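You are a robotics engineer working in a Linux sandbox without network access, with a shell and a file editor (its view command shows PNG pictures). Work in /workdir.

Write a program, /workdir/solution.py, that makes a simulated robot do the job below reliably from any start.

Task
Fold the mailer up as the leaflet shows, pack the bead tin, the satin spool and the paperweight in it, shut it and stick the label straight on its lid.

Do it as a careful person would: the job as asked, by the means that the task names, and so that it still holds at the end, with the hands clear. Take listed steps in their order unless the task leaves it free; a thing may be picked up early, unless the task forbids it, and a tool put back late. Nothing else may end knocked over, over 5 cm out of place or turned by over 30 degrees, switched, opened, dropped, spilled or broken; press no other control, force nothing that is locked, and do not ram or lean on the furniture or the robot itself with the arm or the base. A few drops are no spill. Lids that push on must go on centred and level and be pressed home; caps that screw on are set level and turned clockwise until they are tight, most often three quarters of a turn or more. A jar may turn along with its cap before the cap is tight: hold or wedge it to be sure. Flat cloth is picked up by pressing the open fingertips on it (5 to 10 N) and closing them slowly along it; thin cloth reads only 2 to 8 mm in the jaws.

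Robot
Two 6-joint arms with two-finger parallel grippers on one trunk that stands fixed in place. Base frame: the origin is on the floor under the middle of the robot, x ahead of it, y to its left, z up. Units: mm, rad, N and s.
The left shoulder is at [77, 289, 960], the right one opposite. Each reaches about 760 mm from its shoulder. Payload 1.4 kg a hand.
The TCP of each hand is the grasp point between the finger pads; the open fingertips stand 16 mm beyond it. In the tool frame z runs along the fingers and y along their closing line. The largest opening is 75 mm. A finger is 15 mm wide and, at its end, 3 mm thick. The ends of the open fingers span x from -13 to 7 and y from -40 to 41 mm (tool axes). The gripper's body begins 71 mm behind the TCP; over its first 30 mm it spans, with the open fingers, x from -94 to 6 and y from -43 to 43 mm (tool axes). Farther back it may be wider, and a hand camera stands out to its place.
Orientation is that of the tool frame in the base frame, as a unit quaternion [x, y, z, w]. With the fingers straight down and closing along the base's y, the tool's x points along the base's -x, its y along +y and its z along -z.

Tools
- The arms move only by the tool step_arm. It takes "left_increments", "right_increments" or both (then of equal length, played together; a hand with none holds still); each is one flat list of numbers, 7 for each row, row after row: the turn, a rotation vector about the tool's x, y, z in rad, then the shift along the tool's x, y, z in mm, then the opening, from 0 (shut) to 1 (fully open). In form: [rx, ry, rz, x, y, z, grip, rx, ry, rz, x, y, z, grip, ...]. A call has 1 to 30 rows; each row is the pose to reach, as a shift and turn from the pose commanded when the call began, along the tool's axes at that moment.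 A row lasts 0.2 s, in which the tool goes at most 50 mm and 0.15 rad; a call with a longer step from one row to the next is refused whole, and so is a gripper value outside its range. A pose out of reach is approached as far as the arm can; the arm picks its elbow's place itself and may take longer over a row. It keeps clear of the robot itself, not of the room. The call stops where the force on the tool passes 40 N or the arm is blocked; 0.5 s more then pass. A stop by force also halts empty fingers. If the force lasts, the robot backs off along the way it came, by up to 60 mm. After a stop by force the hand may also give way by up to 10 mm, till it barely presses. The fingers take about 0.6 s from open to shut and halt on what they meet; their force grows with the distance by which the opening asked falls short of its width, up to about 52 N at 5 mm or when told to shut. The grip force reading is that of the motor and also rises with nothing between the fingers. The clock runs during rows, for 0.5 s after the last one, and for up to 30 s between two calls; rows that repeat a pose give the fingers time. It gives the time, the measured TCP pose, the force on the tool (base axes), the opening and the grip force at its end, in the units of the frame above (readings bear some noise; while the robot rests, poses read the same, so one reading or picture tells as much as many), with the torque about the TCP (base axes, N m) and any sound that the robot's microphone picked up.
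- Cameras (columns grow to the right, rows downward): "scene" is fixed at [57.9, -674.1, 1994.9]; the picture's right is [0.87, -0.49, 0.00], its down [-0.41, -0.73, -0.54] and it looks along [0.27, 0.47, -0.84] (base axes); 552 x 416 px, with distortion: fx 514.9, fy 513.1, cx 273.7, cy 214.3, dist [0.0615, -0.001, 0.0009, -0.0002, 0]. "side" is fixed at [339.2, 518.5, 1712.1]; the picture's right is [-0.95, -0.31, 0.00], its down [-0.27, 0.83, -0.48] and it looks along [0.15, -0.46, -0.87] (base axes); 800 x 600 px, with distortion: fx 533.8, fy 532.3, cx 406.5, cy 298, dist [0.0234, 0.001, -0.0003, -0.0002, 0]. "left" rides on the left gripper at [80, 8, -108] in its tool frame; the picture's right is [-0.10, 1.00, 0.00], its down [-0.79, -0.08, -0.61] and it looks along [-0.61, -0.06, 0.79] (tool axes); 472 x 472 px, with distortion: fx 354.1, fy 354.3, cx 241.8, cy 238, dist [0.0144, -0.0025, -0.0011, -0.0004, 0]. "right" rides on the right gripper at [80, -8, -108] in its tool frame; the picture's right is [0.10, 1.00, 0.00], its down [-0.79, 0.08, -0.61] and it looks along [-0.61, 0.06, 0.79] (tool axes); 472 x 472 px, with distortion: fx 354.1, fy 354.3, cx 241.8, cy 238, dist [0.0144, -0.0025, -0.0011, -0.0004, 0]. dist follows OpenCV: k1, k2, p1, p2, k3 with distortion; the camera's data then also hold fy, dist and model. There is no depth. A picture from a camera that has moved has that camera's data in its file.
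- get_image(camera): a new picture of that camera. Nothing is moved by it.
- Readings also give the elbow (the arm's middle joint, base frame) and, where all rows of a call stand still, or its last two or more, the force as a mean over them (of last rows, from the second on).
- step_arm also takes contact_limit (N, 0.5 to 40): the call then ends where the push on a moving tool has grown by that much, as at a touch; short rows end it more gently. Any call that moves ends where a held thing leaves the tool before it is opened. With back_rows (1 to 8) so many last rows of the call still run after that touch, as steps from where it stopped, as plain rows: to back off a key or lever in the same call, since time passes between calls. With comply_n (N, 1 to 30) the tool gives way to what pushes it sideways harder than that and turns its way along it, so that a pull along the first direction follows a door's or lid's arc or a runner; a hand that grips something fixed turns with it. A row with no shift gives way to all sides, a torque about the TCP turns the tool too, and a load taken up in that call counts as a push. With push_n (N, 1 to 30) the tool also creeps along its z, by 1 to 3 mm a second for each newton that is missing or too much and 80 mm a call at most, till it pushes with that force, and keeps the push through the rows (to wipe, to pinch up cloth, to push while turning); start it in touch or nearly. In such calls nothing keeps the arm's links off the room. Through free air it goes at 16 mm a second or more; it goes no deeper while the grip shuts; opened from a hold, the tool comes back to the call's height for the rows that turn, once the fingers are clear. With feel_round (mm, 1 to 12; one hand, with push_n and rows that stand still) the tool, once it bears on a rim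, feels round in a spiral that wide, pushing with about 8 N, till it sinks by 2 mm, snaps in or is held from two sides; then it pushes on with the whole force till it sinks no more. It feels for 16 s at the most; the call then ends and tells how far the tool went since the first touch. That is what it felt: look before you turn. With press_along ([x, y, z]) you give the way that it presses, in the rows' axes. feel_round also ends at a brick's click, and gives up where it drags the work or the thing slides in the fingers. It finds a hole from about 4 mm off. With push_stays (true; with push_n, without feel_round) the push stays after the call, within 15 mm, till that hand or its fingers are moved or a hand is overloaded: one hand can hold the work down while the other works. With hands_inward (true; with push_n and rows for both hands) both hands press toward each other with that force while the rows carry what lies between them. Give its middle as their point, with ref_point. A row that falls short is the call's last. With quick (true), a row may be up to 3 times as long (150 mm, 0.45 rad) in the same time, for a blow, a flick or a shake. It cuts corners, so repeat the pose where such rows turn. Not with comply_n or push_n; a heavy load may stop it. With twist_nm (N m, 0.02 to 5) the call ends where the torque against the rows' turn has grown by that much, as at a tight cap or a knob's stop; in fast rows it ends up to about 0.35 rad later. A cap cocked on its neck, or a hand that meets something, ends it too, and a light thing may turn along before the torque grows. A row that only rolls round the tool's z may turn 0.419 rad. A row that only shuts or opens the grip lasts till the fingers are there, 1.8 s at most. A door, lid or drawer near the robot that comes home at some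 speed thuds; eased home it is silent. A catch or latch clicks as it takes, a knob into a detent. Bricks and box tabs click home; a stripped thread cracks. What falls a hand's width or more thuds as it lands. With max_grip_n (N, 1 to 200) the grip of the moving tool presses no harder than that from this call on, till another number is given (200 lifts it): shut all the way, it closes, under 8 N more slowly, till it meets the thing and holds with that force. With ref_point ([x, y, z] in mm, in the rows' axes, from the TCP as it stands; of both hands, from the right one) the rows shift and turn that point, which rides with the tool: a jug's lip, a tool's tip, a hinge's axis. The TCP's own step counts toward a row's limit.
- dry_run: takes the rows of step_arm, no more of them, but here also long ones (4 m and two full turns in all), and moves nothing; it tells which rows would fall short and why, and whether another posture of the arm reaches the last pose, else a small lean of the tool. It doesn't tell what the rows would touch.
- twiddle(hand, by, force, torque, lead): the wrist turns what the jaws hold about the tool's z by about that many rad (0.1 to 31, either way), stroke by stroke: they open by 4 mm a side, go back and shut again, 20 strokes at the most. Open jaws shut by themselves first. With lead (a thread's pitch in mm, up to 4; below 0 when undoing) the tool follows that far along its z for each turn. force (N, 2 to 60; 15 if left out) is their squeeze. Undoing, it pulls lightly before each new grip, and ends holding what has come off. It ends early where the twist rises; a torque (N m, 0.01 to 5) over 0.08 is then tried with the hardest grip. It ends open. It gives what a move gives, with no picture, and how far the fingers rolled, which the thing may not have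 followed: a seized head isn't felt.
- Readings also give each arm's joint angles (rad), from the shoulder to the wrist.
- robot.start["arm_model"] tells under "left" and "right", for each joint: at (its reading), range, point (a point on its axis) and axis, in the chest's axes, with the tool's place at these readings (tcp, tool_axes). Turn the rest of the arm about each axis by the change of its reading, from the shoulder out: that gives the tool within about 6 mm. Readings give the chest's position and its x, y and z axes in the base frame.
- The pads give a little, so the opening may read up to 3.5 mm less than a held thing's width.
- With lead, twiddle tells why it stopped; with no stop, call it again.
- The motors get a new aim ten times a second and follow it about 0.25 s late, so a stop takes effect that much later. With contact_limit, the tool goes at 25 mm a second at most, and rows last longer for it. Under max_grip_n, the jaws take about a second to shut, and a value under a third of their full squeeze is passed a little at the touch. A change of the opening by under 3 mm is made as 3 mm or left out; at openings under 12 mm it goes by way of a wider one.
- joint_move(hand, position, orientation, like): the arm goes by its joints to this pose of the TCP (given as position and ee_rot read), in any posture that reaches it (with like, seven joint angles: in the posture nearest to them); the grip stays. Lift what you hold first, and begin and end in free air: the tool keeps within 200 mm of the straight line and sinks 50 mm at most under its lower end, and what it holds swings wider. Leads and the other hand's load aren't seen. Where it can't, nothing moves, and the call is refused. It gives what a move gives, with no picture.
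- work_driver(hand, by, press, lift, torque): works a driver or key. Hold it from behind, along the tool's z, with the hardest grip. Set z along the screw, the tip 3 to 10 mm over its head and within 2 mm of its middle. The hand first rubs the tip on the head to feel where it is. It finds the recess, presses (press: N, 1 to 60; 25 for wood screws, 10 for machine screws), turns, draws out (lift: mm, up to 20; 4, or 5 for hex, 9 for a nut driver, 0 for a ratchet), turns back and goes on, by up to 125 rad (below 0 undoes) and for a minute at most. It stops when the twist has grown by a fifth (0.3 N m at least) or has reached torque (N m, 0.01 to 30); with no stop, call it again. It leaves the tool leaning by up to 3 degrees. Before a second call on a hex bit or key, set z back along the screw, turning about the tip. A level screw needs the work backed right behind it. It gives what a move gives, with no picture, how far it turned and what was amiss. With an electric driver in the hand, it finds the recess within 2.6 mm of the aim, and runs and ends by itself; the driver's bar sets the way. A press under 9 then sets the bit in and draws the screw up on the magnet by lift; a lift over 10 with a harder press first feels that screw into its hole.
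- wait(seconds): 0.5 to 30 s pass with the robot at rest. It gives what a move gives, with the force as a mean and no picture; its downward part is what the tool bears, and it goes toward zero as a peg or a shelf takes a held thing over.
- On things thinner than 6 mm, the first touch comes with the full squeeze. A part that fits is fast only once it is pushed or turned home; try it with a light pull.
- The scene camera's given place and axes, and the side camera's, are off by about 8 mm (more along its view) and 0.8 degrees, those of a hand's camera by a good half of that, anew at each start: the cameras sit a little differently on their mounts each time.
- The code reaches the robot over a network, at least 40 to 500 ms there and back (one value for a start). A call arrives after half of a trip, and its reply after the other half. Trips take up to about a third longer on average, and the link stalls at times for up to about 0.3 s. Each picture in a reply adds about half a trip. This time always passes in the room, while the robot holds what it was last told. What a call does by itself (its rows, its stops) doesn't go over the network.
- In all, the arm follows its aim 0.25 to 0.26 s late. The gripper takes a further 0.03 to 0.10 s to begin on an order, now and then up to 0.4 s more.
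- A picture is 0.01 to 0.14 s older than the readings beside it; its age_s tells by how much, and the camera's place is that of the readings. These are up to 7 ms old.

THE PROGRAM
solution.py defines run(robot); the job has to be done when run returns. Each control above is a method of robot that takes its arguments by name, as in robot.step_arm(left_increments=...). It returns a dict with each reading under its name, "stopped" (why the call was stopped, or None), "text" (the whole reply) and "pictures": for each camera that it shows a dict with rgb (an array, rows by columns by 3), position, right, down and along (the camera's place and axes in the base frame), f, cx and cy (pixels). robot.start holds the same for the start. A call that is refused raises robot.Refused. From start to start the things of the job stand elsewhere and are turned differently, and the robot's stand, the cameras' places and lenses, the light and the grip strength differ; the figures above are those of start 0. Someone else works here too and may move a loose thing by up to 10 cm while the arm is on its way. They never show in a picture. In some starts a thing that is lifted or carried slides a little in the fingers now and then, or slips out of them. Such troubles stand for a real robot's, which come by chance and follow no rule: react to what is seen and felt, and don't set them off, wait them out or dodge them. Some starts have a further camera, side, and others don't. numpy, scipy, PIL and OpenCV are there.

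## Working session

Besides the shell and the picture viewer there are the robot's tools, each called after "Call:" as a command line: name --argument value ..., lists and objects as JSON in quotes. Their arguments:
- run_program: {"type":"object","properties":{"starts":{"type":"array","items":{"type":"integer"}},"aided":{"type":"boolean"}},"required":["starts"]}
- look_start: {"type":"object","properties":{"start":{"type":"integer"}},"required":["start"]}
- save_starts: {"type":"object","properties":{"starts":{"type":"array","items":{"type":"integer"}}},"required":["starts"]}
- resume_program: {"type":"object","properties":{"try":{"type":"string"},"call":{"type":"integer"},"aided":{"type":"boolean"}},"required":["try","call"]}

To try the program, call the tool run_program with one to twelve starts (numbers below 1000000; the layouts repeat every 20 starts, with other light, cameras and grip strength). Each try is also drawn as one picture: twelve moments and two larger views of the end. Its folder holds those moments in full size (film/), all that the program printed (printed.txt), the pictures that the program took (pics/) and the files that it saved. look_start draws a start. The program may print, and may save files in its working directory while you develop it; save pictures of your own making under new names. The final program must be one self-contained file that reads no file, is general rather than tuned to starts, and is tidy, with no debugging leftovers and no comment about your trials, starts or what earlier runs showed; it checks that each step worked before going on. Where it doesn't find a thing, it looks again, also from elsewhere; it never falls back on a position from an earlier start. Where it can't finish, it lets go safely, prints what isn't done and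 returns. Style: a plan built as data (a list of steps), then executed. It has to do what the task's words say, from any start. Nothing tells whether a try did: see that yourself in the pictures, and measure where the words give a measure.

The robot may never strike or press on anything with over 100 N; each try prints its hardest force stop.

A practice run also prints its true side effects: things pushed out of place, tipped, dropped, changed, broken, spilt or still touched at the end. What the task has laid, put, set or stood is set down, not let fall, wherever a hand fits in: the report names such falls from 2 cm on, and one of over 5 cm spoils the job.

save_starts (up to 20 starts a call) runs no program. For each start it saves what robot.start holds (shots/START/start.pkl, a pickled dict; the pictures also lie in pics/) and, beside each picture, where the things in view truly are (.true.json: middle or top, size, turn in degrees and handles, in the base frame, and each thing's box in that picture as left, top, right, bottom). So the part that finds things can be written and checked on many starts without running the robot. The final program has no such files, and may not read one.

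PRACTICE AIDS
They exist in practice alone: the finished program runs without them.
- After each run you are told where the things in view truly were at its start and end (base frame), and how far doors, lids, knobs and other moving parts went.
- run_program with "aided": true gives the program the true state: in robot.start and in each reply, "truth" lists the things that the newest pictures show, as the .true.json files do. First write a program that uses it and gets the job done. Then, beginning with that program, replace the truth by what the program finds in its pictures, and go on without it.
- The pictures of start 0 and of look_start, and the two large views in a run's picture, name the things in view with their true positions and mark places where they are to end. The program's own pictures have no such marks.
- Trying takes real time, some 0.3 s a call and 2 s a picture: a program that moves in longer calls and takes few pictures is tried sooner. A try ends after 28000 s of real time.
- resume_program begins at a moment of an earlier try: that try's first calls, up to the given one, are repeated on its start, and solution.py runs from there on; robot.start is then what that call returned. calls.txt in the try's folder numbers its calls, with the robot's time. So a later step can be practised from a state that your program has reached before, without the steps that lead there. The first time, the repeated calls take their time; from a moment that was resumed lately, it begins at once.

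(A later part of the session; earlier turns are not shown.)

```bash
cd /workdir; cat src/45_look.py src/70_pack.py src/75_lid.py
```

```text
    # ------------------------------------------------------------ looking

    def rest_pose(self, arm):
        """Where a hand waits, and its camera sees the whole mailer from its own side, from as far off as its reach allows."""
        y = 40 * round(self.box.p[1] / 40)
        if (arm.name, y) not in self.rests:
            poses, costs, target = [], [], vec(385, y, TABLE + 50)
            for bearing, rise, distance, roll in product(range(110, 146, 5), range(38, 51, 3), range(380, 501, 15), (-10, 0, 10)):
                ray = -turn(Z, arm.side * bearing) @ vec(cosd(rise), 0, sind(rise))
                R = turn(ray, roll) @ hand(arm.side * bearing + 180, 64 - rise, arm.side * bearing + 180)
                poses.append(Pose(target - distance * ray - R @ arm.true_mount().p, R))
                costs.append(((bearing - 120) / 10) ** 2 + ((rise - 46) / 4) ** 2 + (roll / 12) ** 2 - distance / 20)
            self.rests[arm.name, y] = poses[np.argmin(np.where(arm.posture(poses)[1] > 0.1, costs, np.inf))]
        return self.rests[arm.name, y]

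    def resting(self, arm):
        return np.linalg.norm(arm.goal.p - self.rest_pose(arm).p) < 12

    def view(self, name):
        """A picture with its camera's true place."""
        camera, arm = self.picture(name), getattr(self, name, None)
        camera.pose = arm.pose * arm.true_mount() if arm else self.fixed.get(name, camera.pose)
        hide_robot(camera, self.arms)
        if self.woods.get(name) is None:
            self.woods[name] = camera.wood(80)
        if self.woods[name] is None:
            camera.free[:] = 0
        else:
            camera.balance(self.woods[name])
        return camera

    def views(self):
        for arm in self.arms:
            if not self.resting(arm):
                self.leave(arm)
        self.settle()
        return [self.view(name) for name in ("left", "right", *self.fixed)]

    def aside(self, arm, wide):
        return arm.sweep(Pose((300, arm.side * wide, 960), hand(arm.side * 10)), OPENING)

    def find_blank(self):
        """Take the hands aside, and find the flat blank and, by it, the fixed cameras."""
        names, self.fixed = [name for name in self.robot.start["pictures"] if name not in ("left", "right")], {}
        for wide in (430, 520, 330):
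            self.play({arm: self.aside(arm, wide) for arm in self.arms})
            cameras = [self.view(name) for name in names]
            half = [point for cut in CUTS for point in cut]
            score, self.box = spot(cameras, "mailer", TABLE, np.array(half + [(x, -y) for x, y in half[::-1]]), range(-60, 61, 2), 20,
                                   lambda grid: grid[..., 0] > 150)
            for name, camera in zip(names, cameras):
                share, placed, _ = place_camera(camera, self.box, [np.zeros(6)], (14, 8, 5, 3), (0.015, 8))
                LOG(' blank', name, round(score, 2), round(share, 2), self.box.p, round(self.box.yaw))
                if share > 0.4:
                    self.fixed[name] = placed.pose
            if self.fixed:
                return cameras
        raise Failed("the mailer is not to be seen")

    def view_poses(self, arm, count):
        """Joint readings from which a hand sees the blank well, as unlike each other as its reach allows."""
        rng = np.random.default_rng(0)
        poses = []
        for _ in range(600):
            R = hand(rng.uniform(-110, 110)) @ turn(Y, rng.uniform(-5, 35)) @ turn(X, rng.uniform(-25, 25))
            target = self.box((rng.uniform(-20, 90), rng.uniform(-60, 60), 0))
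            pose = Pose(target - R @ (unit(vec(-0.4, 0, 0.92)) * rng.uniform(230, 300) + vec(80, 0, -124)), R)
            if pose.p[2] > 835 and pose.p[0] > 270 and self.box.inv()(pose.p)[0] < 150:
                poses.append(pose)
        q, room = arm.posture(poses)
        q = q[room > 0.12]
        scaled = q * vec(2, 2, 1.5, 2, 2, 1)
        chosen = [int(np.argmin(np.abs(q[:, 5]) + np.abs(q[:, 4] - 1.57)))]
        while len(chosen) < min(count, len(q)):
            chosen.append(int(np.linalg.norm(scaled[:, None] - scaled[chosen], axis=2).min(axis=1).argmax()))
        return q[sorted(chosen, key=lambda i: q[i, 5])]

    def calibrate(self, arm):
        """Look at the blank from many postures, last from the hand's place of rest, and fit the arm's errors to that."""
        views, seeds = [], [vec(a, b, 0, 0, 0, 0) for a in (0, -2, 2) for b in (0, -2, 2)]
        arm.errors = ARM_PRIOR[0].copy()
        for q in [*self.view_poses(arm, 9), None]:
            self.play({arm: arm.sweep(self.rest_pose(arm)) if q is None else arm.sweep_joints(q)})
            self.settle()
            camera = self.picture(arm.name).at(arm.pose * arm.true_mount())
            share, placed, edges = place_camera(camera, self.box, seeds, (30 if len(views) < 3 else 14, 14, 8, 5, 4))
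            if share > 0.62:
                views.append((arm.q, arm.drift, placed, edges))
                fit_arm(arm, views, self.box)
        misfit = fit_arm(arm, views, self.box, finger_ends([v[2] for v in views], arm.true_mount())) if len(views) > 5 else np.inf
        LOG(arm.name, len(views), round(misfit, 2), (arm.errors - ARM_PRIOR[0]) / ARM_PRIOR[1])
        if misfit > 2.5:
            raise Failed(f"the {arm.name} hand's pictures of the blank do not fit together")

    def on_table(self, grid):
        return (self.edge.inv()(grid)[..., 0] > 10) & (self.things["leaflet"].distance(grid) > 10) & (grid[..., 0] < self.things["leaflet"].pose.p[0] + 40)

    def survey(self, cameras):
        """Find the table's edge and what stands round the mailer."""
        blank = self.box(FLAT_EDGES[0])[:, 0]
        self.edge = spot(cameras, "table", TABLE, np.array([(30, 260), (0, 260), (0, -260), (30, -260)]), range(-12, 13, 2), 30,
                         lambda grid: (np.abs(grid[..., 0] - blank.min() + 35) < 50) & (np.abs(grid[..., 1] - self.box.p[1]) < 40))[1]
        foot = spot(cameras, "leaflet", TABLE, np.array([(60, 205), (0, 205), (0, -205), (60, -205)]), range(-20, 21, 2), 30,
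                    lambda grid: (grid[..., 0] > blank.max()) & (np.abs(grid[..., 1] - self.box.p[1]) < 130))[1]
        self.things = {"leaflet": Slab(foot * Pose(R=turn(Y, -66)), [(-20, 260), (340, 260), (340, -260), (-20, -260)], -100, 4)}
        self.find_items(cameras)
        row = np.array([self.items[name].p for name in ITEMS])
        along = np.linalg.svd(row - row.mean(axis=0))[2][0]
        self.things["board"] = block(flat(*row.mean(axis=0)[:2], np.degrees(np.arctan2(along[1], along[0]))), 133, 63, BOARD + 1)
        self.find_feeder(cameras)
        LOG(' survey edge', self.edge.p, round(self.edge.yaw), 'foot', foot.p, round(foot.yaw), 'board', self.things["board"].pose.p, round(self.things["board"].pose.yaw))

    def find_item(self, cameras, name, near, within, least):
        score, pose = spot(cameras, name, TABLE + 22, closed(26 * np.array(ROUND)), [0], 14,
                           lambda grid: self.on_table(grid) & (np.linalg.norm((grid - near)[..., :2], axis=2) < within))
        LOG('  item', name, round(score, 2), solid_error(name, pose))
        if score > least:
            self.note_item(name, pose)
        return score > least

    def find_items(self, cameras):
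        """Find each thing to pack: near the others, or else wherever the right hand reaches."""
        self.items = {}
        for name in ITEMS:
            places = [(pose.p, 240) for pose in self.items.values()] + [(self.right.points[0], 650)]
            if not any(self.find_item(cameras, name, near, within, 0.08) for near, within in places):
                raise Failed(f"the {name} is not to be seen")

    def overlook(self, arm, point):
        """A picture that a hand takes from above a point."""
        Rs = [hand(yaw) @ turn(Y, lean) for lean in (0, 10, -10, 20, -20) for yaw in (0, 25, -25, 50, -50)]
        poses = [Pose(point - R @ (arm.true_mount().p + distance * unit(vec(-0.34, 0, 0.94))), R) for distance in (270, 330) for R in Rs]
        self.travel(arm, self.best_key([(arm, Key(pose, OPENING), i / 20) for i, pose in enumerate(poses)], [], None)[2].pose, OPENING)
        self.settle()
        return self.view(arm.name)

    def seek_item(self, wanted):
        """Look for a thing from above, where it was and then round about, and note where its neighbours are by now."""
        near = self.items[wanted].p
        self.make_way(self.right)
        for offset in ROUND_ABOUT:
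            camera = self.overlook(self.right, near + offset)
            if wanted in [name for name in ITEMS if name not in self.done and self.find_item([camera], name, self.items[name].p, 220, 0.12)]:
                return
        raise Failed(f"the {wanted} is not to be seen")

    def note_item(self, name, pose):
        on_board = "board" not in self.things or self.things["board"].distance(vec(*pose.p[:2], TABLE)) < 0
        self.items[name] = flat(*pose.p[:2], pose.yaw, TABLE + ITEM + BOARD * on_board)
        self.things[name] = Slab(flat(*pose.p[:2], 0), 29 * np.array(ROUND[::3]), -50, ITEM + BOARD)

    def find_feeder(self, cameras):
        square = 62 * np.array([(1, 1), (1, -1), (-1, -1), (-1, 1)])
        score, feeder = spot(cameras, "feeder", TABLE + FEEDER / 2, closed(square), range(-45, 45, 10), 20,
                             lambda grid: self.on_table(grid) & (self.edge.inv()(grid)[..., 0] > 50))
        LOG('  feeder', round(score, 2), feeder.p)
        self.things["feeder"] = block(flat(*feeder.p[:2], feeder.yaw), 80, 80, FEEDER + 1)
        self.see_label(flat(feeder.p[0] - 25, feeder.p[1], 0, TABLE + FEEDER))

    def see_label(self, near):
        """Look for the label from above, where it should be and then round about."""
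        for offset in ROUND_ABOUT:
            with suppress(Failed):
                self.items["label"] = find_solid(self.overlook(self.left, near.p + offset), "label", LABEL, 0, near, range(-60, 61, 5))
                self.things["feeder"] = block(self.items["label"] * Pose((39, 0, -FEEDER)), 64, 66, FEEDER + 1)
                return
        raise Failed("the label is not to be seen")

    def set_up(self):
        def measure():
            cameras = self.find_blank()
            for arm in self.arms:
                self.calibrate(arm)
                if arm is self.left:
                    self.play({arm: self.aside(arm, 480)})
            self.play({self.left: self.left.sweep(self.rest_pose(self.left))})
            for name, camera in zip([name for name in self.robot.start["pictures"] if name not in ("left", "right")], cameras):
                camera.pose = self.fixed.get(name, camera.pose)
            self.survey(cameras + self.views())
            self.done.add("set up")

        return 0, measure

    def backdrop(self, camera):
        """Where a picture shows the leaflet, or what lies beyond the table's edge."""
        grid = camera.on_level(np.mgrid[:camera.lit.shape[0]:8, :camera.lit.shape[1]:8][::-1].reshape(2, -1).T, TABLE)
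        return cv2.resize(np.uint8(~self.on_table(grid)).reshape(-(-camera.lit.shape[0] // 8), -1), camera.lit.shape[::-1])

    def estimate(self, cameras):
        """See where the mailer is and how its creases stand, starting from what should have become of it."""
        sights, box, angles = [Sight(camera, self.backdrop(camera)) for camera in cameras], self.box, self.angles
        if "floor" in self.stirred:
            box = seek_place(sights, box, angles, 16)
        angles = seek_angles(sights, box, angles, self.stirred | {"back wall"}, 2)
        for _ in range(3):
            box, angles = refine(sights, seek_place(sights, box, angles, 8), angles)
            angles, before = seek_angles(sights, box, angles, HINGES, 8), angles
            if angles == before:
                break
        self.box, self.angles = box, {**angles, "floor": 0.0}
        for side in (side for side in SIDES if angles[side + " outer wall"] > 80):
            self.angles.update({name: 90.0 for name in HINGES if side in name and ("wall" in name or "ear" in name and angles[name] > 45)})

    def look(self):
        self.cameras = self.views()
        self.estimate(self.cameras)
        self.stirred = set()

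    # ------------------------------------------------------------ packing

    def grasp_key(self, name):
        """The Key in which the right hand takes a thing by its sides, leaning so that it will fit into the mailer."""
        item = self.items[name]
        keys = [(self.right, Key(Pose(item.p - 12 * Z, hand(yaw) @ STOOP), OPENING), abs(yaw - 90 - self.box.yaw) / 60)
                for yaw in wrap(item.yaw + np.arange(0, 360, 90 if name == "paperweight" else 15))]
        return self.best_key(keys, [name, "board"])[2]

    def see_item(self, name, near):
        self.settle()
        return find_solid(self.view("right"), name, ITEMS[name], ITEM, near, range(-45, 45, 10) if name == "paperweight" else [0])

    def pick(self, name):
        """Go over a thing, and look till it is where the hand is headed for. Then lift it."""
        arm = self.right
        for _ in range(4):
            before = self.items[name]
            self.travel(arm, self.grasp_key(name).backed(60).pose, OPENING)
            self.note_item(name, self.see_item(name, before))
            if np.linalg.norm(self.items[name].p - before.p) < 10 and abs(wrap(self.items[name].yaw - before.yaw, 90)) < 15:
                break
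        key = self.reach(arm, self.grasp_key(name)); show(self, 'at', arm)
        self.move(arm, 0.0, *[key.pose] * 7, max_grip_n=20); show(self, 'grip', arm)
        if not 42 < arm.opening < 54:
            raise Failed(f"the fingers have not got the {name} squarely")
        arm.load = 28.0
        del self.things[name]
        self.move(arm, key.pose.shifted(70 * Z), step=12); show(self, 'up', arm)

    def in_mailer(self, points):
        return np.all(np.abs(self.box.inv()(points)[..., :2]) < (HALF_X, HALF_Y), axis=-1)

    def set_down(self, name, place, rim, over):
        """Lower what the right hand holds into the mailer till it rests, and let go. If it slips, it lies under the hand."""
        arm, near = self.right, place.shifted(12 * Z)
        try:
            self.travel(arm, over)
            self.move(arm, rim, near, near, step=8); show(self, 'over', arm)
            down = place.shifted(near.p - arm.pose.p)
            self.move(arm, down, down.shifted(-3 * Z), down.shifted(-3 * Z), step=3); show(self, 'down', arm)
        finally:
            arm.load, self.items[name] = 0.0, flat(*arm.pose.p[:2], 0, TABLE + ITEM)
        self.move(arm, arm.opening + 9, *[arm.goal] * 3, down.shifted(rim.p - place.p), over, OPENING, over, over, step=10, max_grip_n=200); show(self, 'out', arm)

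    def pack(self, name, y, layer):
        """Take a thing from the board, set it down in the mailer, and look that it is there."""
        def put():
            self.seek_item(name)
            if self.in_mailer(self.items[name].p):
                self.things.pop(name, None)
                self.travel(arm, over, OPENING)
            else:
                self.pick(name)
                self.set_down(name, place, rim, over)
            self.settle()
            score, _ = spot([self.view(arm.name)], name, place.p[2] + 12, closed(26 * np.array(ROUND)), [0], 10, self.in_mailer); LOG('  packed', name, round(score, 2), solid_error(name, _)); items_in_box(self)
            if score > 0.08 or self.tries["pack the " + name] >= 2:
                self.done.add(name)

        arm, place = self.right, self.box * Pose((-2, y, CARD + ITEM * layer + 6), hand(90) @ STOOP)
        rim, over = place.shifted((64 - ITEM * layer) * Z), place.shifted(self.box.R @ vec(-10, 0, 82 - ITEM * layer))
        room = self.rate(arm, [Key(pose, 56) for pose in (place, place.towards(rim, 0.5), rim, over)], ["floor"])
        LOG('  place', room)
        return 16 - min(16, room[0]), put

    # ------------------------------------------------------------ shutting

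    def fold_tuck(self):
        places = [(arm, "tuck", (267, arm.side * y)) for arm in self.arms for y in (0, 25)]
        return self.push(places, "tuck", 158, "lid", ((24, 1), (24, -1), (0, 0)), dwell=2, down=3)

    def fold_wing(self, side):
        """Push at the wing's foot, where that does not tip the lid."""
        s, wing = 1 if side == "left" else -1, side + " lid wing"
        places = [(getattr(self, side), wing, (x, s * y)) for x, y in ((150, 114), (156, 119))]
        return self.push(places, wing, 171, "front wall", ((24, 1), (24, -1), (0, 0)), lambda a, load: {"lid": self.angles["lid"] + load * np.interp(a, (20, 100, 150), (6, 0, -2))}, dwell=1 if self.angles[wing] < 60 else 8, down=6)

    def straighten_wing(self, side):
        """A wing that has been bent before its time is in the way of the side's flap."""
        wing = side + " lid wing"
        places = [(getattr(self, side), wing, (x, SIDES[side] * y)) for x, y in ((150, 114), (165, 122), (185, 122))]
        return self.push(places, wing, -22, "lid", ((24, 1), (24, -1), (0, 0)), down=3)

    def shut_keys(self, y, yaw, first_lean):
        """Take the fold between lid and tuck flap in the open jaws, swing it down so that the flap passes inside the front
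        wall, and then press the lid home with the rear finger."""
        low, bent, tucked, keys = self.angles["lid"], self.angles["tuck"], 117, []
        lids = [low] * 5 + [*np.linspace(low, max(low, 50), 2 + int(max(0, 50 - low) / 7))[1:], 56, 62, 68]
        tucks = [*np.linspace(bent - 14, tucked - 6, 5), *[tucked] * (len(lids) - 5)]
        states = [(lid, tuck, np.interp(lid, (0, 60), (first_lean, 36)), 0) for lid, tuck in zip(lids, tucks)]
        states += [(68, 105, 25, 4), (68, 105, 14, 11), (68, 105, 5, 20), (70, 104, 0, 28), (74, 102, 0, 28), (78, 100, 0, 28), (84, 95, 0, 28), (90, 90, 0, 28), (92, 90, 0, 28)]
        for lid, tuck, lean, wider in states:
            poses = panel_poses(self.box, {**self.angles, "lid": lid, "tuck": tuck})
            R = self.box.R @ turn(Y, -lean) @ hand(yaw)
            back, on_lid, on_tuck = R[:, 1] * np.sign(R[:, 1] @ self.box.R[:, 0]), poses["lid"].R[:, 2], poses["tuck"].R[:, 2]
            if not wider:
                front = poses["tuck"]((221.5 + 36, y, 0))
                opening = max((front - poses["lid"].p) @ on_lid / -(back @ on_lid), (poses["lid"]((222.5, y, 0)) - front) @ back)
                opening += np.interp(tuck, (bent - 14, tucked - 6), (8, 0))
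                rear, grasp = front + opening * back, (poses["lid"].inv()(front + opening * back), opening)
                bending = max(0, tuck - bent) / (peak_for(bent) - bent) * strength("tuck") / 36
                force = bending * on_tuck + np.interp(lid - low, (0, 10), (0, strength("lid") / (grasp[0][0] - 117))) * on_lid
            else:
                rear, opening = poses["lid"](grasp[0]), min(72, grasp[1] + wider)
                force = np.interp(lid, (68, 84, 92), (3, 4, 9)) * on_lid
            keys.append(Key(Pose(rear - opening / 2 * back, R), opening, Press(force), {"lid": lid, "tuck": tuck}))
            keys[-1].firm = not wider and lid in (50, 68)
        keys[-3].peak = True
        return [keys[0].backed(25)] + keys + [keys[-1].backed(5), keys[-1].backed(50)]

    def shut(self):
        def close():
            self.stirred = {"lid", "tuck", "left lid wing", "right lid wing"}
            self.make_way(arm)
            self.travel(arm, keys[0].pose, keys[0].opening)
            off = self.track(arm, keys[1:-4])
            self.follow(arm, [key.aimed(off) for key in keys[-4:-2] + keys[-3:-2] * 4]); show(self, 'pressed', arm)
            self.follow(arm, keys[-2:], step=7); show(self, 'off')
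            self.angles.update(lid=90, tuck=90)
            self.leave(arm)

        options = [(arm, self.shut_keys(y * arm.side, yaw, lean)) for lean in (-4, 4, 12) for arm in self.arms for y in (0, 15) for yaw in (-90, 90)]
        costs = [16 - min(16, self.rate(arm, keys, ["lid", "tuck"])[0]) for arm, keys in options]
        LOG('  shut', np.round(costs))
        arm, keys = options[int(np.argmin(costs))]
        return min(costs), close

    def press_lid(self):
        """Press the lid's front edge down till the fingertips are level with the rim."""
        def press():
            self.stirred = {"lid"}
            self.pin(arm, key, 12)
            self.move(arm, *[key.pose] * 5); show(self, 'pressed', arm)
            if arm.pose.p[2] < key.pose.p[2] + 6:
                self.angles.update(lid=90, tuck=90)
                self.done.add("lid")
            self.unpin(arm, key)

        cost, arm, key = self.dab_key(-32, self.arms)
        return cost, press
```

```bash
cd /workdir; cat src/78_label.py src/80_plan.py src/90_run.py src/34_find.py dev/e1.py dev/help.py
```

```text
    # ------------------------------------------------------------ labelling

    def label_key(self):
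        """How well, and in what Key, the left hand can take the label by its free end and lay it on the lid."""
        arm, lid = self.left, self.box * Pose((0, 0, WALL + CARD))
        grips = [Pose((-15 - 13 * cosd(pitch), 0, 13 * sind(pitch)), turn(Y, pitch - 90) @ hand(yaw) @ turn(Y, spin))
                 for pitch in (20, 27, 34, 41, 48) for yaw in (-90, 90) for spin in range(-60, 61, 15)]
        rows, joints = self.key_rows(arm, [Key(lid * grip.shifted(d), 0) for d in ((-40, 0, 12), (0, 0, 0), (12, 0, 45), (12, 0, 85)) for grip in grips])
        later = np.min([100 * joints, *self.room(arm, rows, touching=LID_PANELS).values()], axis=0).reshape(4, -1).min(axis=0)
        later = np.minimum(later, 100 * arm.posture([self.items["label"] * grip.shifted((20, 0, 85)) for grip in grips])[1])
        options = [(arm, Key(self.items["label"] * grip, 56), -12 * grip.R[2, 2] + 8 * abs(grip.R[1, 2]) + 2 * max(0, 8 - room)) for grip, room in zip(grips, later)]
        return self.best_key(options, ["feeder"])[::2]

    def peel(self):
        """Pinch the label's free end and lift it off its feeder. Tells where the fingertips hold it."""
        self.see_label(self.items["label"])
        arm, label, key = self.left, self.items["label"], self.label_key()[1]
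        grip = label.inv() * key.pose
        key = self.reach(arm, key); show(self, 'at', arm); zoom(self, 'at', label.p)
        self.move(arm, 0.0, *[key.pose] * 6); show(self, 'shut', arm); zoom(self, 'shut', label.p)
        LOG('  held', label.inv()(arm.pose.p), grip.p, grip.R[:, 2])
        self.move(arm, key.pose.shifted(label.R @ vec(8, 0, 40)), key.pose.shifted(label.R @ vec(20, 0, 85)), step=4); show(self, 'up', arm); zoom(self, 'up', label.p)
        return grip

    def dab_key(self, x, arms):
        """How well, by which hand and in what Key two fingertips can best bear on the lid."""
        keys = [(arm, Key(self.box * Pose((x, 0, WALL + CARD + 6 * abs(R[2, 0])), R), 30), 5 * (1 + R[2, 2]) + abs(yaw) / 30)
                for arm in arms for yaw in (-90, -45, 0, 45, 90) for lean in (0, 15, -15, 30, -30) for R in [hand(yaw) @ turn(Y, lean)]]
        return self.best_key(keys, ["lid"], None if len(arms) == 1 else [])

    def lay(self, grip):
        """Set the label's far end on the lid, let the rest down after it, and hold it there while the left hand lets go."""
        def at(a, up=0):
            return self.box * grip.shifted((60 - 60 * cosd(a), 0, WALL + CARD + up + 60 * sind(a)))

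        arm, slope = self.left, np.degrees(np.arccos(abs(grip.R[2, 1]))) + 7
        arm.load = 55.0
        self.travel(arm, at(slope, 45))
        arm.load = 0.0
        self.move(arm, *[at(slope, 12)] * 2, step=5); show(self, 'over', arm); zoom(self, 'over', self.box((0, 0, 65)))
        off = at(slope, 12).p - arm.pose.p
        self.move(arm, *[at(a).shifted(off) for a in (*np.linspace(slope, 0, 5), 0)], step=3); show(self, 'lay', arm); zoom(self, 'lay', self.box((0, 0, 65)), 110, 'right', *self.fixed)
        pin = self.dab_key(18, [self.right])[2]
        self.pin(self.right, pin, 8); show(self, 'pin', self.right); zoom(self, 'pin', self.box((0, 0, 65)))
        here = arm.goal
        self.move(arm, 14, *[here] * 4, *[here.shifted(self.box.R @ vec(-d, 0, 4 + d / 5)) for d in (15, 40)], step=3); show(self, 'out', arm); zoom(self, 'out', self.box((0, 0, 65)))
        self.leave(arm)
        self.unpin(self.right, pin)
        self.leave(self.right)

    def labelled(self):
        """Whether the last look showed the middle of the lid white, and no longer pink."""
        grid = self.box(np.array([[(x, y, WALL + CARD) for x in range(-30, 31, 5)] for y in range(-20, 21, 5)]))
        reds = np.concatenate([camera.sample(camera.tint[..., 0], grid)[camera.sample(camera.free, grid) > 0] for camera in self.cameras])
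        return np.median(reds) < 0.05

    def lay_label(self):
        return self.label_key()[0], lambda: self.lay(self.peel())

    def press_label(self):
        def dab():
            for x in (30, 0, -30):
                self.pin(arm, key.shifted(x * self.box.R[:, 0]), 10); show(self, 'dab', arm)
                self.unpin(arm, key)
            self.leave(arm); zoom(self, 'end', self.box((0, 0, 65)))
            self.done.add("label pressed")

        cost, arm, key = self.dab_key(0, self.arms)
        return cost, dab

    # ------------------------------------------------------------ working through the plan

    def near(self, place):
        if place is self.box:
            return True
        off = self.box.p - place.p
        return abs(off[0]) < 15 and abs(off[1]) < 45 and abs(wrap(self.box.yaw - place.yaw)) < 8

    def attempt(self, step):
        """Slide the mailer to the first of the step's places that leaves the hands room, and do the step."""
        here, options, first = self.box, [], self.tries[step.name] // 2
        for i in range(len(step.places)):
            place = step.places[(first + i) % len(step.places)]
            place = here if place is HERE else self.free_place(*place)
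            self.box = here if self.near(place) else place
            if all(self.box is not option[3] for option in options):
                options.append((*step.way(self), place, self.box))
                LOG('  option', place and place.p[:2], place and round(place.yaw), round(options[-1][0], 1))
            self.box = here
            if options[-1][0] <= step.fair:
                break
        cost, action, place, _ = min(options, key=lambda option: option[0])
        if not self.near(place):
            for _ in range(3):
                if self.near(place) or not self.shift(place):
                    break
            cost, action = step.way(self)
        if cost > 60:
            raise Failed("the hands have no room for it")
        action()

    def work(self, steps):
        """Do each step till it is seen to be done, having made good what it needs."""
        for step in steps:
            while not step.done(self, self.tries[step.name]):
                if self.tries[step.name] >= step.tries:
                    raise Unfinished(f"could not {step.name}")
                self.work(step.needs)
                LOG('##', step.name, self.tries[step.name], 'call', self.robot.n)
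                try:
                    self.attempt(step)
                except (Failed, self.robot.Refused) as trouble:
                    print(f"{step.name}: {trouble}"); LOG('!! ', step.name, trouble)
                    self.let_go()
                self.tries[step.name] += 1
                if "set up" in self.done:
                    self.look()

    def rolled(self, side):
        return self.angles[side + " wall top"] + self.angles[side + " inner wall"]

    def locked(self, side):
        return self.angles[side + " outer wall"] >= 82 and self.rolled(side) >= 165


# ---------------------------------------------------------------- the plan

HERE = None
# done(job, tries) tells whether the step has worked; way(job) gives how tight it is and the action. places are those
# (x, y, yaw) that the mailer may be slid to for it, fair is the tightness at which a place is taken without more ado.
Step = namedtuple("Step", "name done way places fair needs tries", defaults=([HERE], 12, (), 5))

ASKEW = [(370, 40, -25), (345, 40, -25), (400, 40, 0), (370, 40, 25)]
EARS = {"right back": [HERE, (390, 160, -10), (400, 120, 0), (375, 100, -18)], "left back": [HERE, (385, 20, 8), (400, 40, 20), (385, 20, -5), (400, 100, 28)],
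        "right front": [HERE, (400, 120, 15), (385, 120, 0)], "left front": [HERE, (400, 40, 0), (385, 40, -12)]}
SQUARE = {"right": [(397, 200, -10), (408, 160, -10), (385, 200, 5), (410, 60, -15), (390, 0, 20), (372, -40, 20), (400, 120, 20)],
          "left": [(380, 60, -20), (385, 160, -10), (395, 0, -20), (380, -50, -24), (400, -100, 12), (405, -40, 18), (360, 100, -20)]}
NEAR = [(360, 40, 0), (380, 40, -12), (380, 40, 12)]
PACKING = [(360, 70, -28), (345, 40, -35), (375, 40, -15)]
LABELLING = [(385, 100, -25), (385, 100, -40), (385, 100, 0), (385, 100, 20)]


def bent(panel, angle):
    """Card springs back, so a little less is asked for after each try."""
    return lambda job, tries: job.angles[panel] >= angle - 2 * tries


def noted(what):
    return lambda job, tries: what in job.done


def ear_steps(*sides):
    """A back ear takes two strokes: the hand is beside its wing in the first, and in front of it in the second."""
    strokes = {"back": [("start", 28, 88), ("fold in", 80, 150)], "front": [("fold in", 80, 150)]}
    return [Step(f"{verb} the {ear} ear", bent(ear + " ear", rest), partial(Job.fold_ear, ear=ear + " ear", peak=peak), EARS[ear], 11)
            for end in strokes for side in sides for ear in [f"{side} {end}"] for verb, rest, peak in strokes[end]]


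def side_steps(side):
    places = SQUARE[side]
    start = Step(f"crease the {side} side", lambda job, tries: job.rolled(side) >= 25 - tries, partial(Job.start_side, side=side), [HERE, *places], 13, tries=8)
    walls = [Step("square the back wall", bent("back wall", 86), Job.raise_back, [HERE, *places, *ASKEW], 20, tries=7),
             Step("square the front wall", bent("front wall", 86), Job.raise_front, [HERE, *places, *ASKEW], 14, tries=7)]
    wing = Step(f"straighten the {side} wing", lambda job, tries: job.angles[side + " lid wing"] <= 10 + 3 * tries,
                partial(Job.straighten_wing, side=side), [HERE, *NEAR], 20)
    roll = Step(f"roll the {side} side", lambda job, tries: job.locked(side), partial(Job.roll_side, side=side), places, 10,
                [start, *ear_steps(side), wing, *walls])
    click = Step(f"lock the {side} tabs", lambda job, tries: job.locked(side) and (side + " tabs" in job.done or tries >= 3),
                 partial(Job.pinch_side, side=side), [HERE, *places], 14, [roll])
    return [roll, click, Step(f"seat the {side} tabs", lambda job, tries: job.locked(side) and side + " seated" in job.done,
                              partial(Job.seat, side=side), [HERE, *places], 14, [roll, click])]


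WINGS = [Step(f"fold the {side} wing", bent(side + " lid wing", 88), partial(Job.fold_wing, side=side), NEAR, 20) for side in SIDES]
SWING = Step("swing the lid down", lambda job, tries: job.angles["lid"] >= 62, Job.shut, LABELLING, 14, WINGS)
PLAN = [Step("find the things", noted("set up"), Job.set_up, tries=3),
        Step("start the back wall", bent("back wall", 22), partial(Job.start_wall, end="back"), ASKEW),
        Step("start the front wall", bent("front wall", 30), partial(Job.start_wall, end="front"), ASKEW),
        Step("lift the front wall", bent("front wall", 70), Job.raise_front, ASKEW),
        Step("lift the back wall", bent("back wall", 52), Job.lift_back, ASKEW),
        Step("raise the back wall", bent("back wall", 86), Job.raise_back, ASKEW),
        Step("raise the front wall", bent("front wall", 86), Job.raise_front, ASKEW),
        *ear_steps("right", "left"), *side_steps("right"), *side_steps("left"),
        *[Step(f"pack the {name}", noted(name), partial(Job.pack, name=name, y=y, layer=layer), PACKING, 20)
          for name, y, layer in (("paperweight", 33, 0), ("satin spool", -33, 0), ("bead tin", 33, 1))],
        Step("fold the tuck flap", bent("tuck", 74), Job.fold_tuck, NEAR, 30),
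        *WINGS,
        SWING,
        Step("press the lid home", lambda job, tries: job.angles["lid"] >= 82 and "lid" in job.done, Job.press_lid, [HERE, *LABELLING], 14, [SWING]),
        Step("lay the label on the lid", lambda job, tries: job.labelled(), Job.lay_label, LABELLING, 24),
        Step("press the label on", noted("label pressed"), Job.press_label)]


def run(robot):
    job = Job(robot)
    for i, step in enumerate(PLAN):
        try:
            job.work([step])
        except (Unfinished, Failed, robot.Refused) as trouble:
            job.let_go()
            print(f"Stopped: {trouble}. Not done: {'; '.join(step.name for step in PLAN[i:])}.")
            return
    print("The mailer is folded, packed, shut and labelled.")


# ---------------------------------------------------------------- finding things

BOARD, ITEM, FEEDER = 9.0, 18.0, 75.0       # heights
ROUND = [(cosd(a), sind(a)) for a in range(0, 360, 15)]
ROUND_ABOUT = 90 * np.array([(0, 0, 0), -Y, X, -X, Y])
ITEMS = {"satin spool": 25 * np.array(ROUND), "bead tin": 24 * np.array(ROUND), "paperweight": 24 * np.array([(1, 1), (1, -1), (-1, -1), (-1, 1)])}
LABEL = np.array([(45, 30), (45, -30), (-45, -30), (-45, 30)])
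# How like each thing a pixel is, from -1 to 1 once clipped, by how much redder, bluer and lighter it is than the table.
LOOKS = {"mailer": lambda red, blue, light: (red + blue - 0.26) / 0.12,
         "table": lambda red, blue, light: (light + 0.5) / 0.2,
         "leaflet": lambda red, blue, light: np.minimum(blue - 0.1, 0.1 - red) / 0.06,
         "feeder": lambda red, blue, light: np.minimum(-light - 0.7, blue) / 0.2,
         "label": lambda red, blue, light: np.minimum((light + 0.45) / 0.2, (blue - 0.1) / 0.05),
         "bead tin": lambda red, blue, light: (-red - 0.42) / 0.2,
         "satin spool": lambda red, blue, light: (-blue - 0.36) / 0.2,
         "paperweight": lambda red, blue, light: (blue - 0.54) / 0.15}


def likeness(camera, name):
    return np.clip(LOOKS[name](*camera.tint.transpose(2, 0, 1)), -1, 1)


def hide_robot(camera, arms):
    """Mark where the arms stand in a picture."""
    camera.free = np.ones_like(camera.lit)
    for arm in arms:
        pose = arm.pose
        body = [(x, y, z) for x in (-94, 8) for y in (-62, 62) for z in (-84, -100)]
        own = np.linalg.norm((pose * arm.true_mount()).p - camera.pose.p) < 30
        for part in [finger_edges(arm.opening, side)[0] for side in (-1, 1)] + [body] if own else []:
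            hull = cv2.convexHull(np.int32(camera.project(pose(part))))
            cv2.fillPoly(camera.free, [hull], 0)
            cv2.polylines(camera.free, [hull], True, 0, 14)
        centres, radii = arm_balls(arm, [(arm.q, arm.grip)])
        for centre, radius in zip(camera.pose.inv()(centres[0]), radii + 14) if not own else []:
            if centre[2] > 100:
                cv2.circle(camera.free, camera.pixels(centre).astype(int).tolist(), int(camera.focal[0] * radius / centre[2]), 0, -1)
    camera.free[[0, -1]] = camera.free[:, [0, -1]] = 0


def spot(cameras, name, z, outline, yaws, rim, allowed):
    """Slide an outline over a map of what the pictures show at a height: (how well it fits at best, its pose there).
    Where no picture shows the table, a small thing counts as absent."""
    grid = level_grid(z)
    seen = np.array([camera.sample(camera.free, grid) for camera in cameras], np.float32)
    evidence = (seen * [camera.sample(likeness(camera, name), grid) for camera in cameras]).sum(axis=0)
    evidence = (evidence - 0.3 * (name not in ("mailer", "table", "leaflet"))) / (seen.sum(axis=0) + 0.3)
< truncated lines 254-272 >
...share of the rim that fits, its pose).
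    Rounded edges may make it look smaller all round."""
    image, corners = likeness(camera, name), np.array([(x, y, z) for z in (0, -height) for x, y in outline])
    for reach in (16, 10, 6, 4):
        hull = corners[cv2.convexHull(np.float32(camera.project(pose(corners))), returnPoints=False)[:, 0]]
        sides = [(a, b) for a, b in zip(hull, np.roll(hull, -1, axis=0)) if np.linalg.norm(b - a) > 1]
        points, along = np.swapaxes([(a + (b - a) * t, unit(b - a)) for a, b in sides
                                     for t in np.linspace(0, 1, 3 + int(np.linalg.norm(b - a) / 4))[1:-1]], 0, 1)
        heights, pixels, normals = camera.steps(image, pose(points), along @ pose.R.T, (points + Z * height / 2) @ pose.R.T, reach)
        fit = least_squares(lambda v: np.r_[((camera.project((pose * flat(*v[:3], 0))(points)) - pixels) * normals).sum(axis=1)[heights > 0.2] - v[3], v / 10],
                            np.zeros(4), loss="cauchy", f_scale=reach / 5)
        pose = pose * flat(*fit.x[:3], 0)
    return np.sum(np.abs(fit.fun[:-4]) < 2.5) / len(points), pose


def find_solid(camera, name, outline, height, near, yaws):
    """Where a picture shows a thing, within a hand's width of where it is thought to be."""
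    rough = spot([camera], name, near.p[2], closed(outline), yaws, 12, lambda grid: np.linalg.norm(grid - near.p, axis=2) < 130)[1]
    share, pose = fit_solid(camera, name, outline, height, rough)
    LOG('  solid', name, round(share, 2), pose.p, round(pose.yaw, 1), solid_error(name, pose))
    if share < 0.4:
        raise Failed(f"the {name} is not to be seen where it should be")
    return pose

def experiment(j):
    whole(j)


import pickle, os, base64, zlib, traceback
np.set_printoptions(precision=1, suppress=True, linewidth=200)
RESUME = None
PARTS = 3
T0, CAP = __import__('time').time(), 62
def LOG(*a):
    if a[0] == '##' and __import__('time').time() - T0 > 60 * CAP: raise Unfinished('time cap')
    print(*a, file=open('log.txt', 'a'))
class Proxy:
    def __init__(s, r, n=0):
        s.r, s.n, s.start, s.Refused = r, n, r.start, r.Refused; s.mark = 0; s.truth = {}; s.fresh = set(); s.note(r.start); s.npic = 0
    def note(s, r):
        if 'truth' in r:
            s.fresh = {t['name'] for t in r['truth']}
            for t in r['truth']: s.truth[t['name']] = dict(t, seen=s.n)
    def __getattr__(s, k):
        def f(*a, **kw):
            r = getattr(s.r, k)(*a, **kw); s.n += 1; s.note(r)
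            if k == 'get_image': s.lastpic = r
            if 'text' in r:
                odd = [l for l in r['text'].split('\n') if l and not l.startswith(('t:', 'left_', 'right_', 'chest', 'left joints', 'right joints', 'taken', 'stops so far'))]
                if odd or r.get('stopped'): LOG('   call', s.n, odd, r.get('stopped'))
            return r
        return f
def _plain(o):
    if isinstance(o, Pose): return ('__pose', o.p, o.R)
    if isinstance(o, Camera): return None
    if isinstance(o, Slab): return ('__slab', _plain(vars(o)))
    if isinstance(o, dict): return {k: _plain(v) for k, v in o.items() if not isinstance(k, Arm)}
    if isinstance(o, list): return [_plain(v) for v in o]
    return o
def _rich(o):
    if isinstance(o, tuple) and len(o) == 2 and isinstance(o[0], str) and o[0] == '__slab':
        b = Slab.__new__(Slab); vars(b).update(_rich(o[1])); return b
    if isinstance(o, tuple) and len(o) == 3 and isinstance(o[0], str) and o[0] == '__pose': return Pose(o[1], o[2])
    if isinstance(o, dict): return {k: _rich(v) for k, v in o.items()}
    if isinstance(o, list): return [_rich(v) for v in o]
    return o
def state(j):
    return dict(n=j.robot.n, job=_plain({k: v for k, v in vars(j).items() if k not in ('robot', 'reply', 'left', 'right', 'arms')}), arms=[_plain(vars(a)) for a in j.arms])
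def ckpt(j, name):
    pickle.dump(state(j), open(f'ck_{name}.pkl', 'wb')); LOG('== ckpt', name, 'call', j.robot.n, 't', j.reply['t'])
def load_state(j, S):
    j.arms = []
    for d in S['arms']:
        a = Arm.__new__(Arm); a.wrench = np.zeros(6); a.load = 0.0; vars(a).update(_rich(d)); a.limits[2, 0] = .3; j.arms.append(a)
    j.angles = dict.fromkeys(PANELS, 0.0); j.things = {}; j.down = 0; j.clicks = 0
    j.left, j.right = j.arms; vars(j).update(_rich(S['job']))
def begin(robot):
    if RESUME is None:
        j = Job(Proxy(robot)); j.resumed = False; return j
    S = pickle.loads(zlib.decompress(base64.b64decode(RESUME)))
    j = Job.__new__(Job); j.robot = Proxy(robot, S['n']); load_state(j, S); j.resumed = True
    j.reply = robot.start if 't' in robot.start else {'t': 0}
    return j
SHORT = {'left': 'L', 'right': 'R', 'front': 'f', 'back': 'b', 'wall': 'w', 'ear': 'e', 'outer': 'o', 'inner': 'i', 'top': 't', 'lid': 'lid', 'wing': 'wg'}
def hinges(j):
    T = j.robot.truth
    if 'mailer' not in T: return ''
    m = T['mailer']
    return "M%.0f,%.0f,%.0f" % tuple(m['centre']) + f" {m['yaw']+90:.0f} t{m['tilt']} " + ' '.join(''.join(SHORT.get(w, w) for w in n.split()[1:]) + f"={t['now']:.1f}" for n, t in T.items() if 'now' in t and n in j.robot.fresh and changed(n, t['now']))
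_was = {}
def changed(n, v):
    if abs(v - _was.get(n, 0)) < .9: return False
    _was[n] = v; return True
def show(j, tag, *arms):
    if tag == 'off': j.robot.mark = j.robot.n
    s = ''
    for a in arms:
        B = j.box.inv(); s += f" {a.name[0]} at{B(a.pose.p)} err{B.R @ (a.pose.p - a.goal.p)} felt{B.R @ a.felt} op{a.opening}"
    LOG(f'{j.robot.n} {tag}{s} | {hinges(j)}'.replace('[ ', '[').replace('  ', ' '))
def snap(j, tag, *names):
    out = []
    for n in names or ('side',):
        c = j.picture(n); im = c.rgb
        if n in j.fixed:
            u, v = c.at(j.fixed[n]).project(j.box((30, 0, 50))); r = c.focal[0] * 260 / np.linalg.norm(j.fixed[n].p - j.box.p); k = 236 / r
            im = cv2.warpAffine(im, np.array([[k, 0, 236 - k * u], [0, k, 236 - k * v]]), (472, 472), flags=cv2.INTER_CUBIC)
        cv2.imwrite(f's{j.robot.n:03d}_{tag}_{n}.png', im[..., ::-1]); out.append(c)
    LOG(f'{j.robot.n} snap {tag} | {hinges(j)}')
    return out
def run(robot):
    j = begin(robot)
    try:
        experiment(j)
    except Exception:
        LOG(traceback.format_exc()[-900:]); print('EXC')
def tru(j, name):
    return j.robot.truth['mailer ' + name]['now']
def sync(j):
    """box pose from the truth (the model's frame is off the true one by a fixed pose)"""
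    m = j.robot.truth['mailer']; T = flat(*m['centre'][:2], m['yaw'] + 90)
    if not hasattr(j, 'off'): j.off = j.box * T.inv()
    j.box = j.off * T
    for n, t in j.robot.truth.items():
        if 'now' in t and t['seen'] >= j.robot.mark: j.angles[n[7:].replace(' flap', '').replace('lid tuck','tuck')] = t['now']
def slide_to(j, x, y, yaw):
    for _ in range(3):
        sync(j); T = j.off * flat(x, y, yaw); D = j.box.inv() * T
        if np.linalg.norm(D.p) < 12 and abs(D.yaw) < 4: break
        j.slide(T)
        if MOCK: break
    sync(j)
MOCK = False
LAYOUTS = [([473, 375, -3], [479, -275, -8]), ([316, 414, -6], [378, -198, 14]), ([380, 499, 4], [388, -188, 157]), ([433, 442, -23], [382, -226, 15]), ([407, 473, -7], [390, -173, 14]), ([422, 376, -17], [450, -258, 9]), ([467, 346, -11], [420, -302, 3]), ([371, 490, 2], [297, -200, -4]), ([314, 480, -26], [359, -187, -12]), ([464, 511, -30], [463, -103, 0]), ([373, 363, 13], [370, -294, 8]), ([374, 392, -7], [361, -253, 2]), ([413, 430, 10], [455, -244, 155]), ([498, 459, -29], [474, -177, 18]), ([408, 413, -17], [398, -209, 16]), ([474, 324, 5], [427, -343, 0]), ([389, 331, 23], [328, -302, 4]), ([381, 425, 34], [303, -222, -16]), ([432, 378, -24], [430, -289, 3]), ([338, 528, -5], [374, -119, 7])]
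def true_things(j, n):
    f, b = LAYOUTS[n % 20]; off = getattr(j, 'off', Pose())
    j.things = dict(feeder=block(off * flat(*f), 62, 62, 76), board=block(off * flat(*b), 130, 60, 28))
def pname(n): return n[7:].replace(' flap', '')
def sync(j):
    m = j.robot.truth['mailer']; T = flat(*m['centre'][:2], m['yaw'] + 90)
    if not hasattr(j, 'off'): j.off = j.box * T.inv()
    j.box = j.off * T
    seen = {pname(n): t for n, t in j.robot.truth.items() if 'now' in t and t['seen'] >= j.robot.mark}
    for n, t in seen.items(): j.angles[n] = t['now']
    def up(n): return [] if n == 'floor' else [n] + up(PANELS[n][0])
    miss = sorted({p for n in seen for p in up(n)} - set(seen))
    if miss:
        def f(v):
            P = panel_poses(T, {**j.angles, **dict(zip(miss, v))}); out = [(v - [j.angles[k] for k in miss]) * .05]
            for n, t in seen.items():
                o = np.array(PANELS[n][3]); out.append(P[n]((*(o.min(0) + o.max(0)) / 2, 1.1)) - t['centre'])
            return np.concatenate(out)
        j.angles.update(zip(miss, least_squares(f, [j.angles[k] for k in miss], loss='soft_l1').x))
    LOG('  state', ' '.join(''.join(SHORT.get(w, w) for w in n.split()) + f"={a:.0f}" + '?' * (n not in seen) for n, a in j.angles.items() if abs(a) > 3))
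def S(j,tag,ck=False,**mock):
    snap(j,tag); sync(j)
    if MOCK: j.angles.update({k.replace('_',' '):v for k,v in mock.items()})
    if ck: ckpt(j,tag)
DEEP=False
def adopt(j, n):
    j.robot.n = n
    if not MOCK: j.read(j.robot.start)
    for a in j.arms:
        if not MOCK: a.sent, a.aim, a.grip = a.tcp, a.q.copy(), a.opening / 75
        a.wrench = np.zeros(6)

def true_items(j):
    T = j.robot.truth
    if MOCK: T = {t['name']: t for t in __import__('json').load(open('/workdir/shots/14/pics/000_scene.true.json'))['things']}
    j.items = {n: j.off * flat(*T[n]['centre'][:2], T[n]['yaw'], T[n]['foot_top_z'][1]) for n in ('bead tin', 'satin spool', 'paperweight', 'label') if n in T}
def items_in_box(j):
    T = j.robot.truth
    if not MOCK: LOG('  items', [(n, j.box.inv()(j.off(T[n]['centre'])), T[n]['yaw'], T[n]['tilt']) for n in ('bead tin', 'satin spool', 'paperweight', 'label') if n in j.robot.fresh])
def zoom(j, tag, at, r=110, *names):
    for n in names or ('side',):
        c = j.picture(n); u, v = c.at(j.fixed[n]).project(at); k = 236 / (c.focal[0] * r / np.linalg.norm(j.fixed[n].p - at))
        cv2.imwrite(f's{j.robot.n:03d}_{tag}_{n}.png', cv2.warpAffine(c.rgb, np.array([[k, 0, 236 - k * u], [0, k, 236 - k * v]]), (472, 472), flags=cv2.INTER_CUBIC)[..., ::-1])
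    label_state(j, tag)
def label_state(j, tag):
    if not MOCK and 'label' in j.robot.fresh:
        t = j.robot.truth['label']; LOG('  label', tag, {k: v for k, v in t.items() if k not in ('name', 'box', 'seen')}, 'in box', j.box.inv()(j.off(t['centre'])), round(t['yaw'] + 90 + j.off.yaw - j.box.yaw, 1))
def look(j, arm, target, d, pitch, yaw):
    R = hand(yaw) @ turn(Y, pitch); M = arm.true_mount()
    j.travel(arm, Pose(np.array(target, float) - R @ (M.p + d * M.R[:, 2]), R), 75); j.settle()

# ---- final-architecture helpers
JOB = None
PARTS = 4
def solid_error(name, pose):
    T = JOB.robot.truth if JOB else {}
    if name not in T or not hasattr(JOB, 'off'): return ''
    t = T[name]; P = JOB.off.inv() * pose
    return 'err', P.p[:2] - t['centre'][:2], round(wrap(P.yaw - t['yaw'], 90), 1)
def true_state(j):
    k = copy.copy(j); k.angles = dict(j.angles); sync(k); j.off = k.off
    return k.box, k.angles
TRUST = False
SEE = getattr(Job, 'estimate', None)
def nm(n): return ''.join(SHORT.get(w, w) for w in n.split())
def dev_estimate(j, cameras):
    aided = 'mailer' in j.robot.truth
    j.looks = getattr(j, 'looks', 0) + 1
    D = dict(prior=state(j), cams=[(n, j.robot.n - len(cameras) + 1 + i, c.pose.p, c.pose.R) for i, (n, c) in enumerate(zip(('left', 'right', *j.fixed), cameras))])
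    if aided:
        mark = j.robot.n - len(cameras) + 1; m = j.robot.truth['mailer']; box = j.off * flat(*m['centre'][:2], m['yaw'] + 90)
        T = {pname(n): t['now'] for n, t in j.robot.truth.items() if 'now' in t and t['seen'] >= mark}
        D.update(box=(box.p, box.R), angles={**j.angles, **T}, truth=j.robot.truth, mark=mark)
    if not MOCK:
        pickle.dump(D, open(f'look_{j.looks:02d}.pkl', 'wb')); SEE(j, cameras)
    else: mock_effects(j)
    LOG('  state', ' '.join(f"{nm(n)}={a:.0f}" for n, a in j.angles.items() if abs(a) > 3))
    if aided:
        d = box.inv() * j.box; odd = [f"{nm(n)}!{a:.0f}" for n, a in T.items() if abs(j.angles[n] - a) > (3.5 if n in ('front wall', 'back wall') else 7) and not ('top' in n or 'inner' in n)]
        for s in SIDES:
            a, b = T.get(s + ' wall top'), T.get(s + ' inner wall')
            if a is not None and b is not None and (abs(a + b - j.rolled(s)) > 12 or a + b > 150 and a < 78): odd.append(f"{nm(s)}roll!{a:.0f}+{b:.0f}")
        if np.linalg.norm(d.p[:2]) > 4 or abs(d.yaw) > 2: odd.append(f"box!{d.p[0]:.0f},{d.p[1]:.0f},{d.yaw:.0f}")
        if m['tilt'] > 3: odd.append(f"tilt{m['tilt']}")
        if odd: LOG('  seen', *odd)
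    LOG(f'  look {j.looks} call {j.robot.n} box', j.box.p[:2], round(j.box.yaw), 'cpu', round(__import__('time').process_time()), __import__('time').strftime('%M:%S'))
    st = j.stirred; j.stirred = set(); pickle.dump(state(j), open(f'ck_{j.looks}.pkl', 'wb')); j.stirred = st
Job.estimate = dev_estimate
def mock_effects(j):
    A = j.angles
    for n in A: A[n] = np.float64(A[n]) + (.01 if n != 'floor' else 0)
    for n in j.stirred - {'floor'}:
        if n in ('front wall', 'back wall') and A[n] > 80: A[n] = 90
        if 'ear' in n and A[n] < 60 and j.stirred & {'front wall', 'back wall'}: A[n] = 0
        if 'ear' in n and A[n] > 60: A[n] = 86
    for w, e in (('back', -24), ('front', -12)):
        for s in SIDES:
            if w + ' wall' in j.stirred and A[w + ' wall'] > 80 and A[f'{s} {w} ear'] < 20: A[f'{s} {w} ear'] = e
    if 'lid' in j.stirred and A['lid'] < 80: A['lid'] = 0
_find_blank = Job.find_blank
def dev_find_blank(j):
    out = _find_blank(j)
    if 'mailer' in j.robot.truth:
        m = j.robot.truth['mailer']; j.off = j.box * flat(*m['centre'][:2], m['yaw'] + 90).inv(); LOG(' off', j.off(m['centre']) - m['centre'], round(j.off.yaw, 1))
    return out
Job.find_blank = dev_find_blank
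def zoom(j, tag, at, r=110, *names):
    if MOCK: return
    for n in names or [list(j.fixed)[-1]]:
        c = j.view(n); u, v = c.project(at); k = 236 / (c.focal[0] * r / np.linalg.norm(c.pose.p - at))
        cv2.imwrite(f's{j.robot.n:03d}_{tag}_{n}.png', cv2.warpAffine(c.rgb, np.array([[k, 0, 236 - k * u], [0, k, 236 - k * v]]), (472, 472), flags=cv2.INTER_CUBIC)[..., ::-1])
    label_state(j, tag)
ZOOM = False
def whole(j, until=None):
    global JOB
    JOB = j
    j.stage = getattr(j, 'stage', 0); j.tries = Counter(j.tries)
    if j.resumed: j.cameras = j.views()
    for j.stage in range(j.stage, len(PLAN)):
        if PLAN[j.stage].name == until: break
        try: j.work([PLAN[j.stage]])
        except (Unfinished, Failed) as e:
            LOG('STOP', e); print('STOP', e); j.let_go(); return
    LOG('END cpu', round(__import__('time').process_time())); print('END', sum(j.tries.values()), 'tries', j.reply['t'])
```

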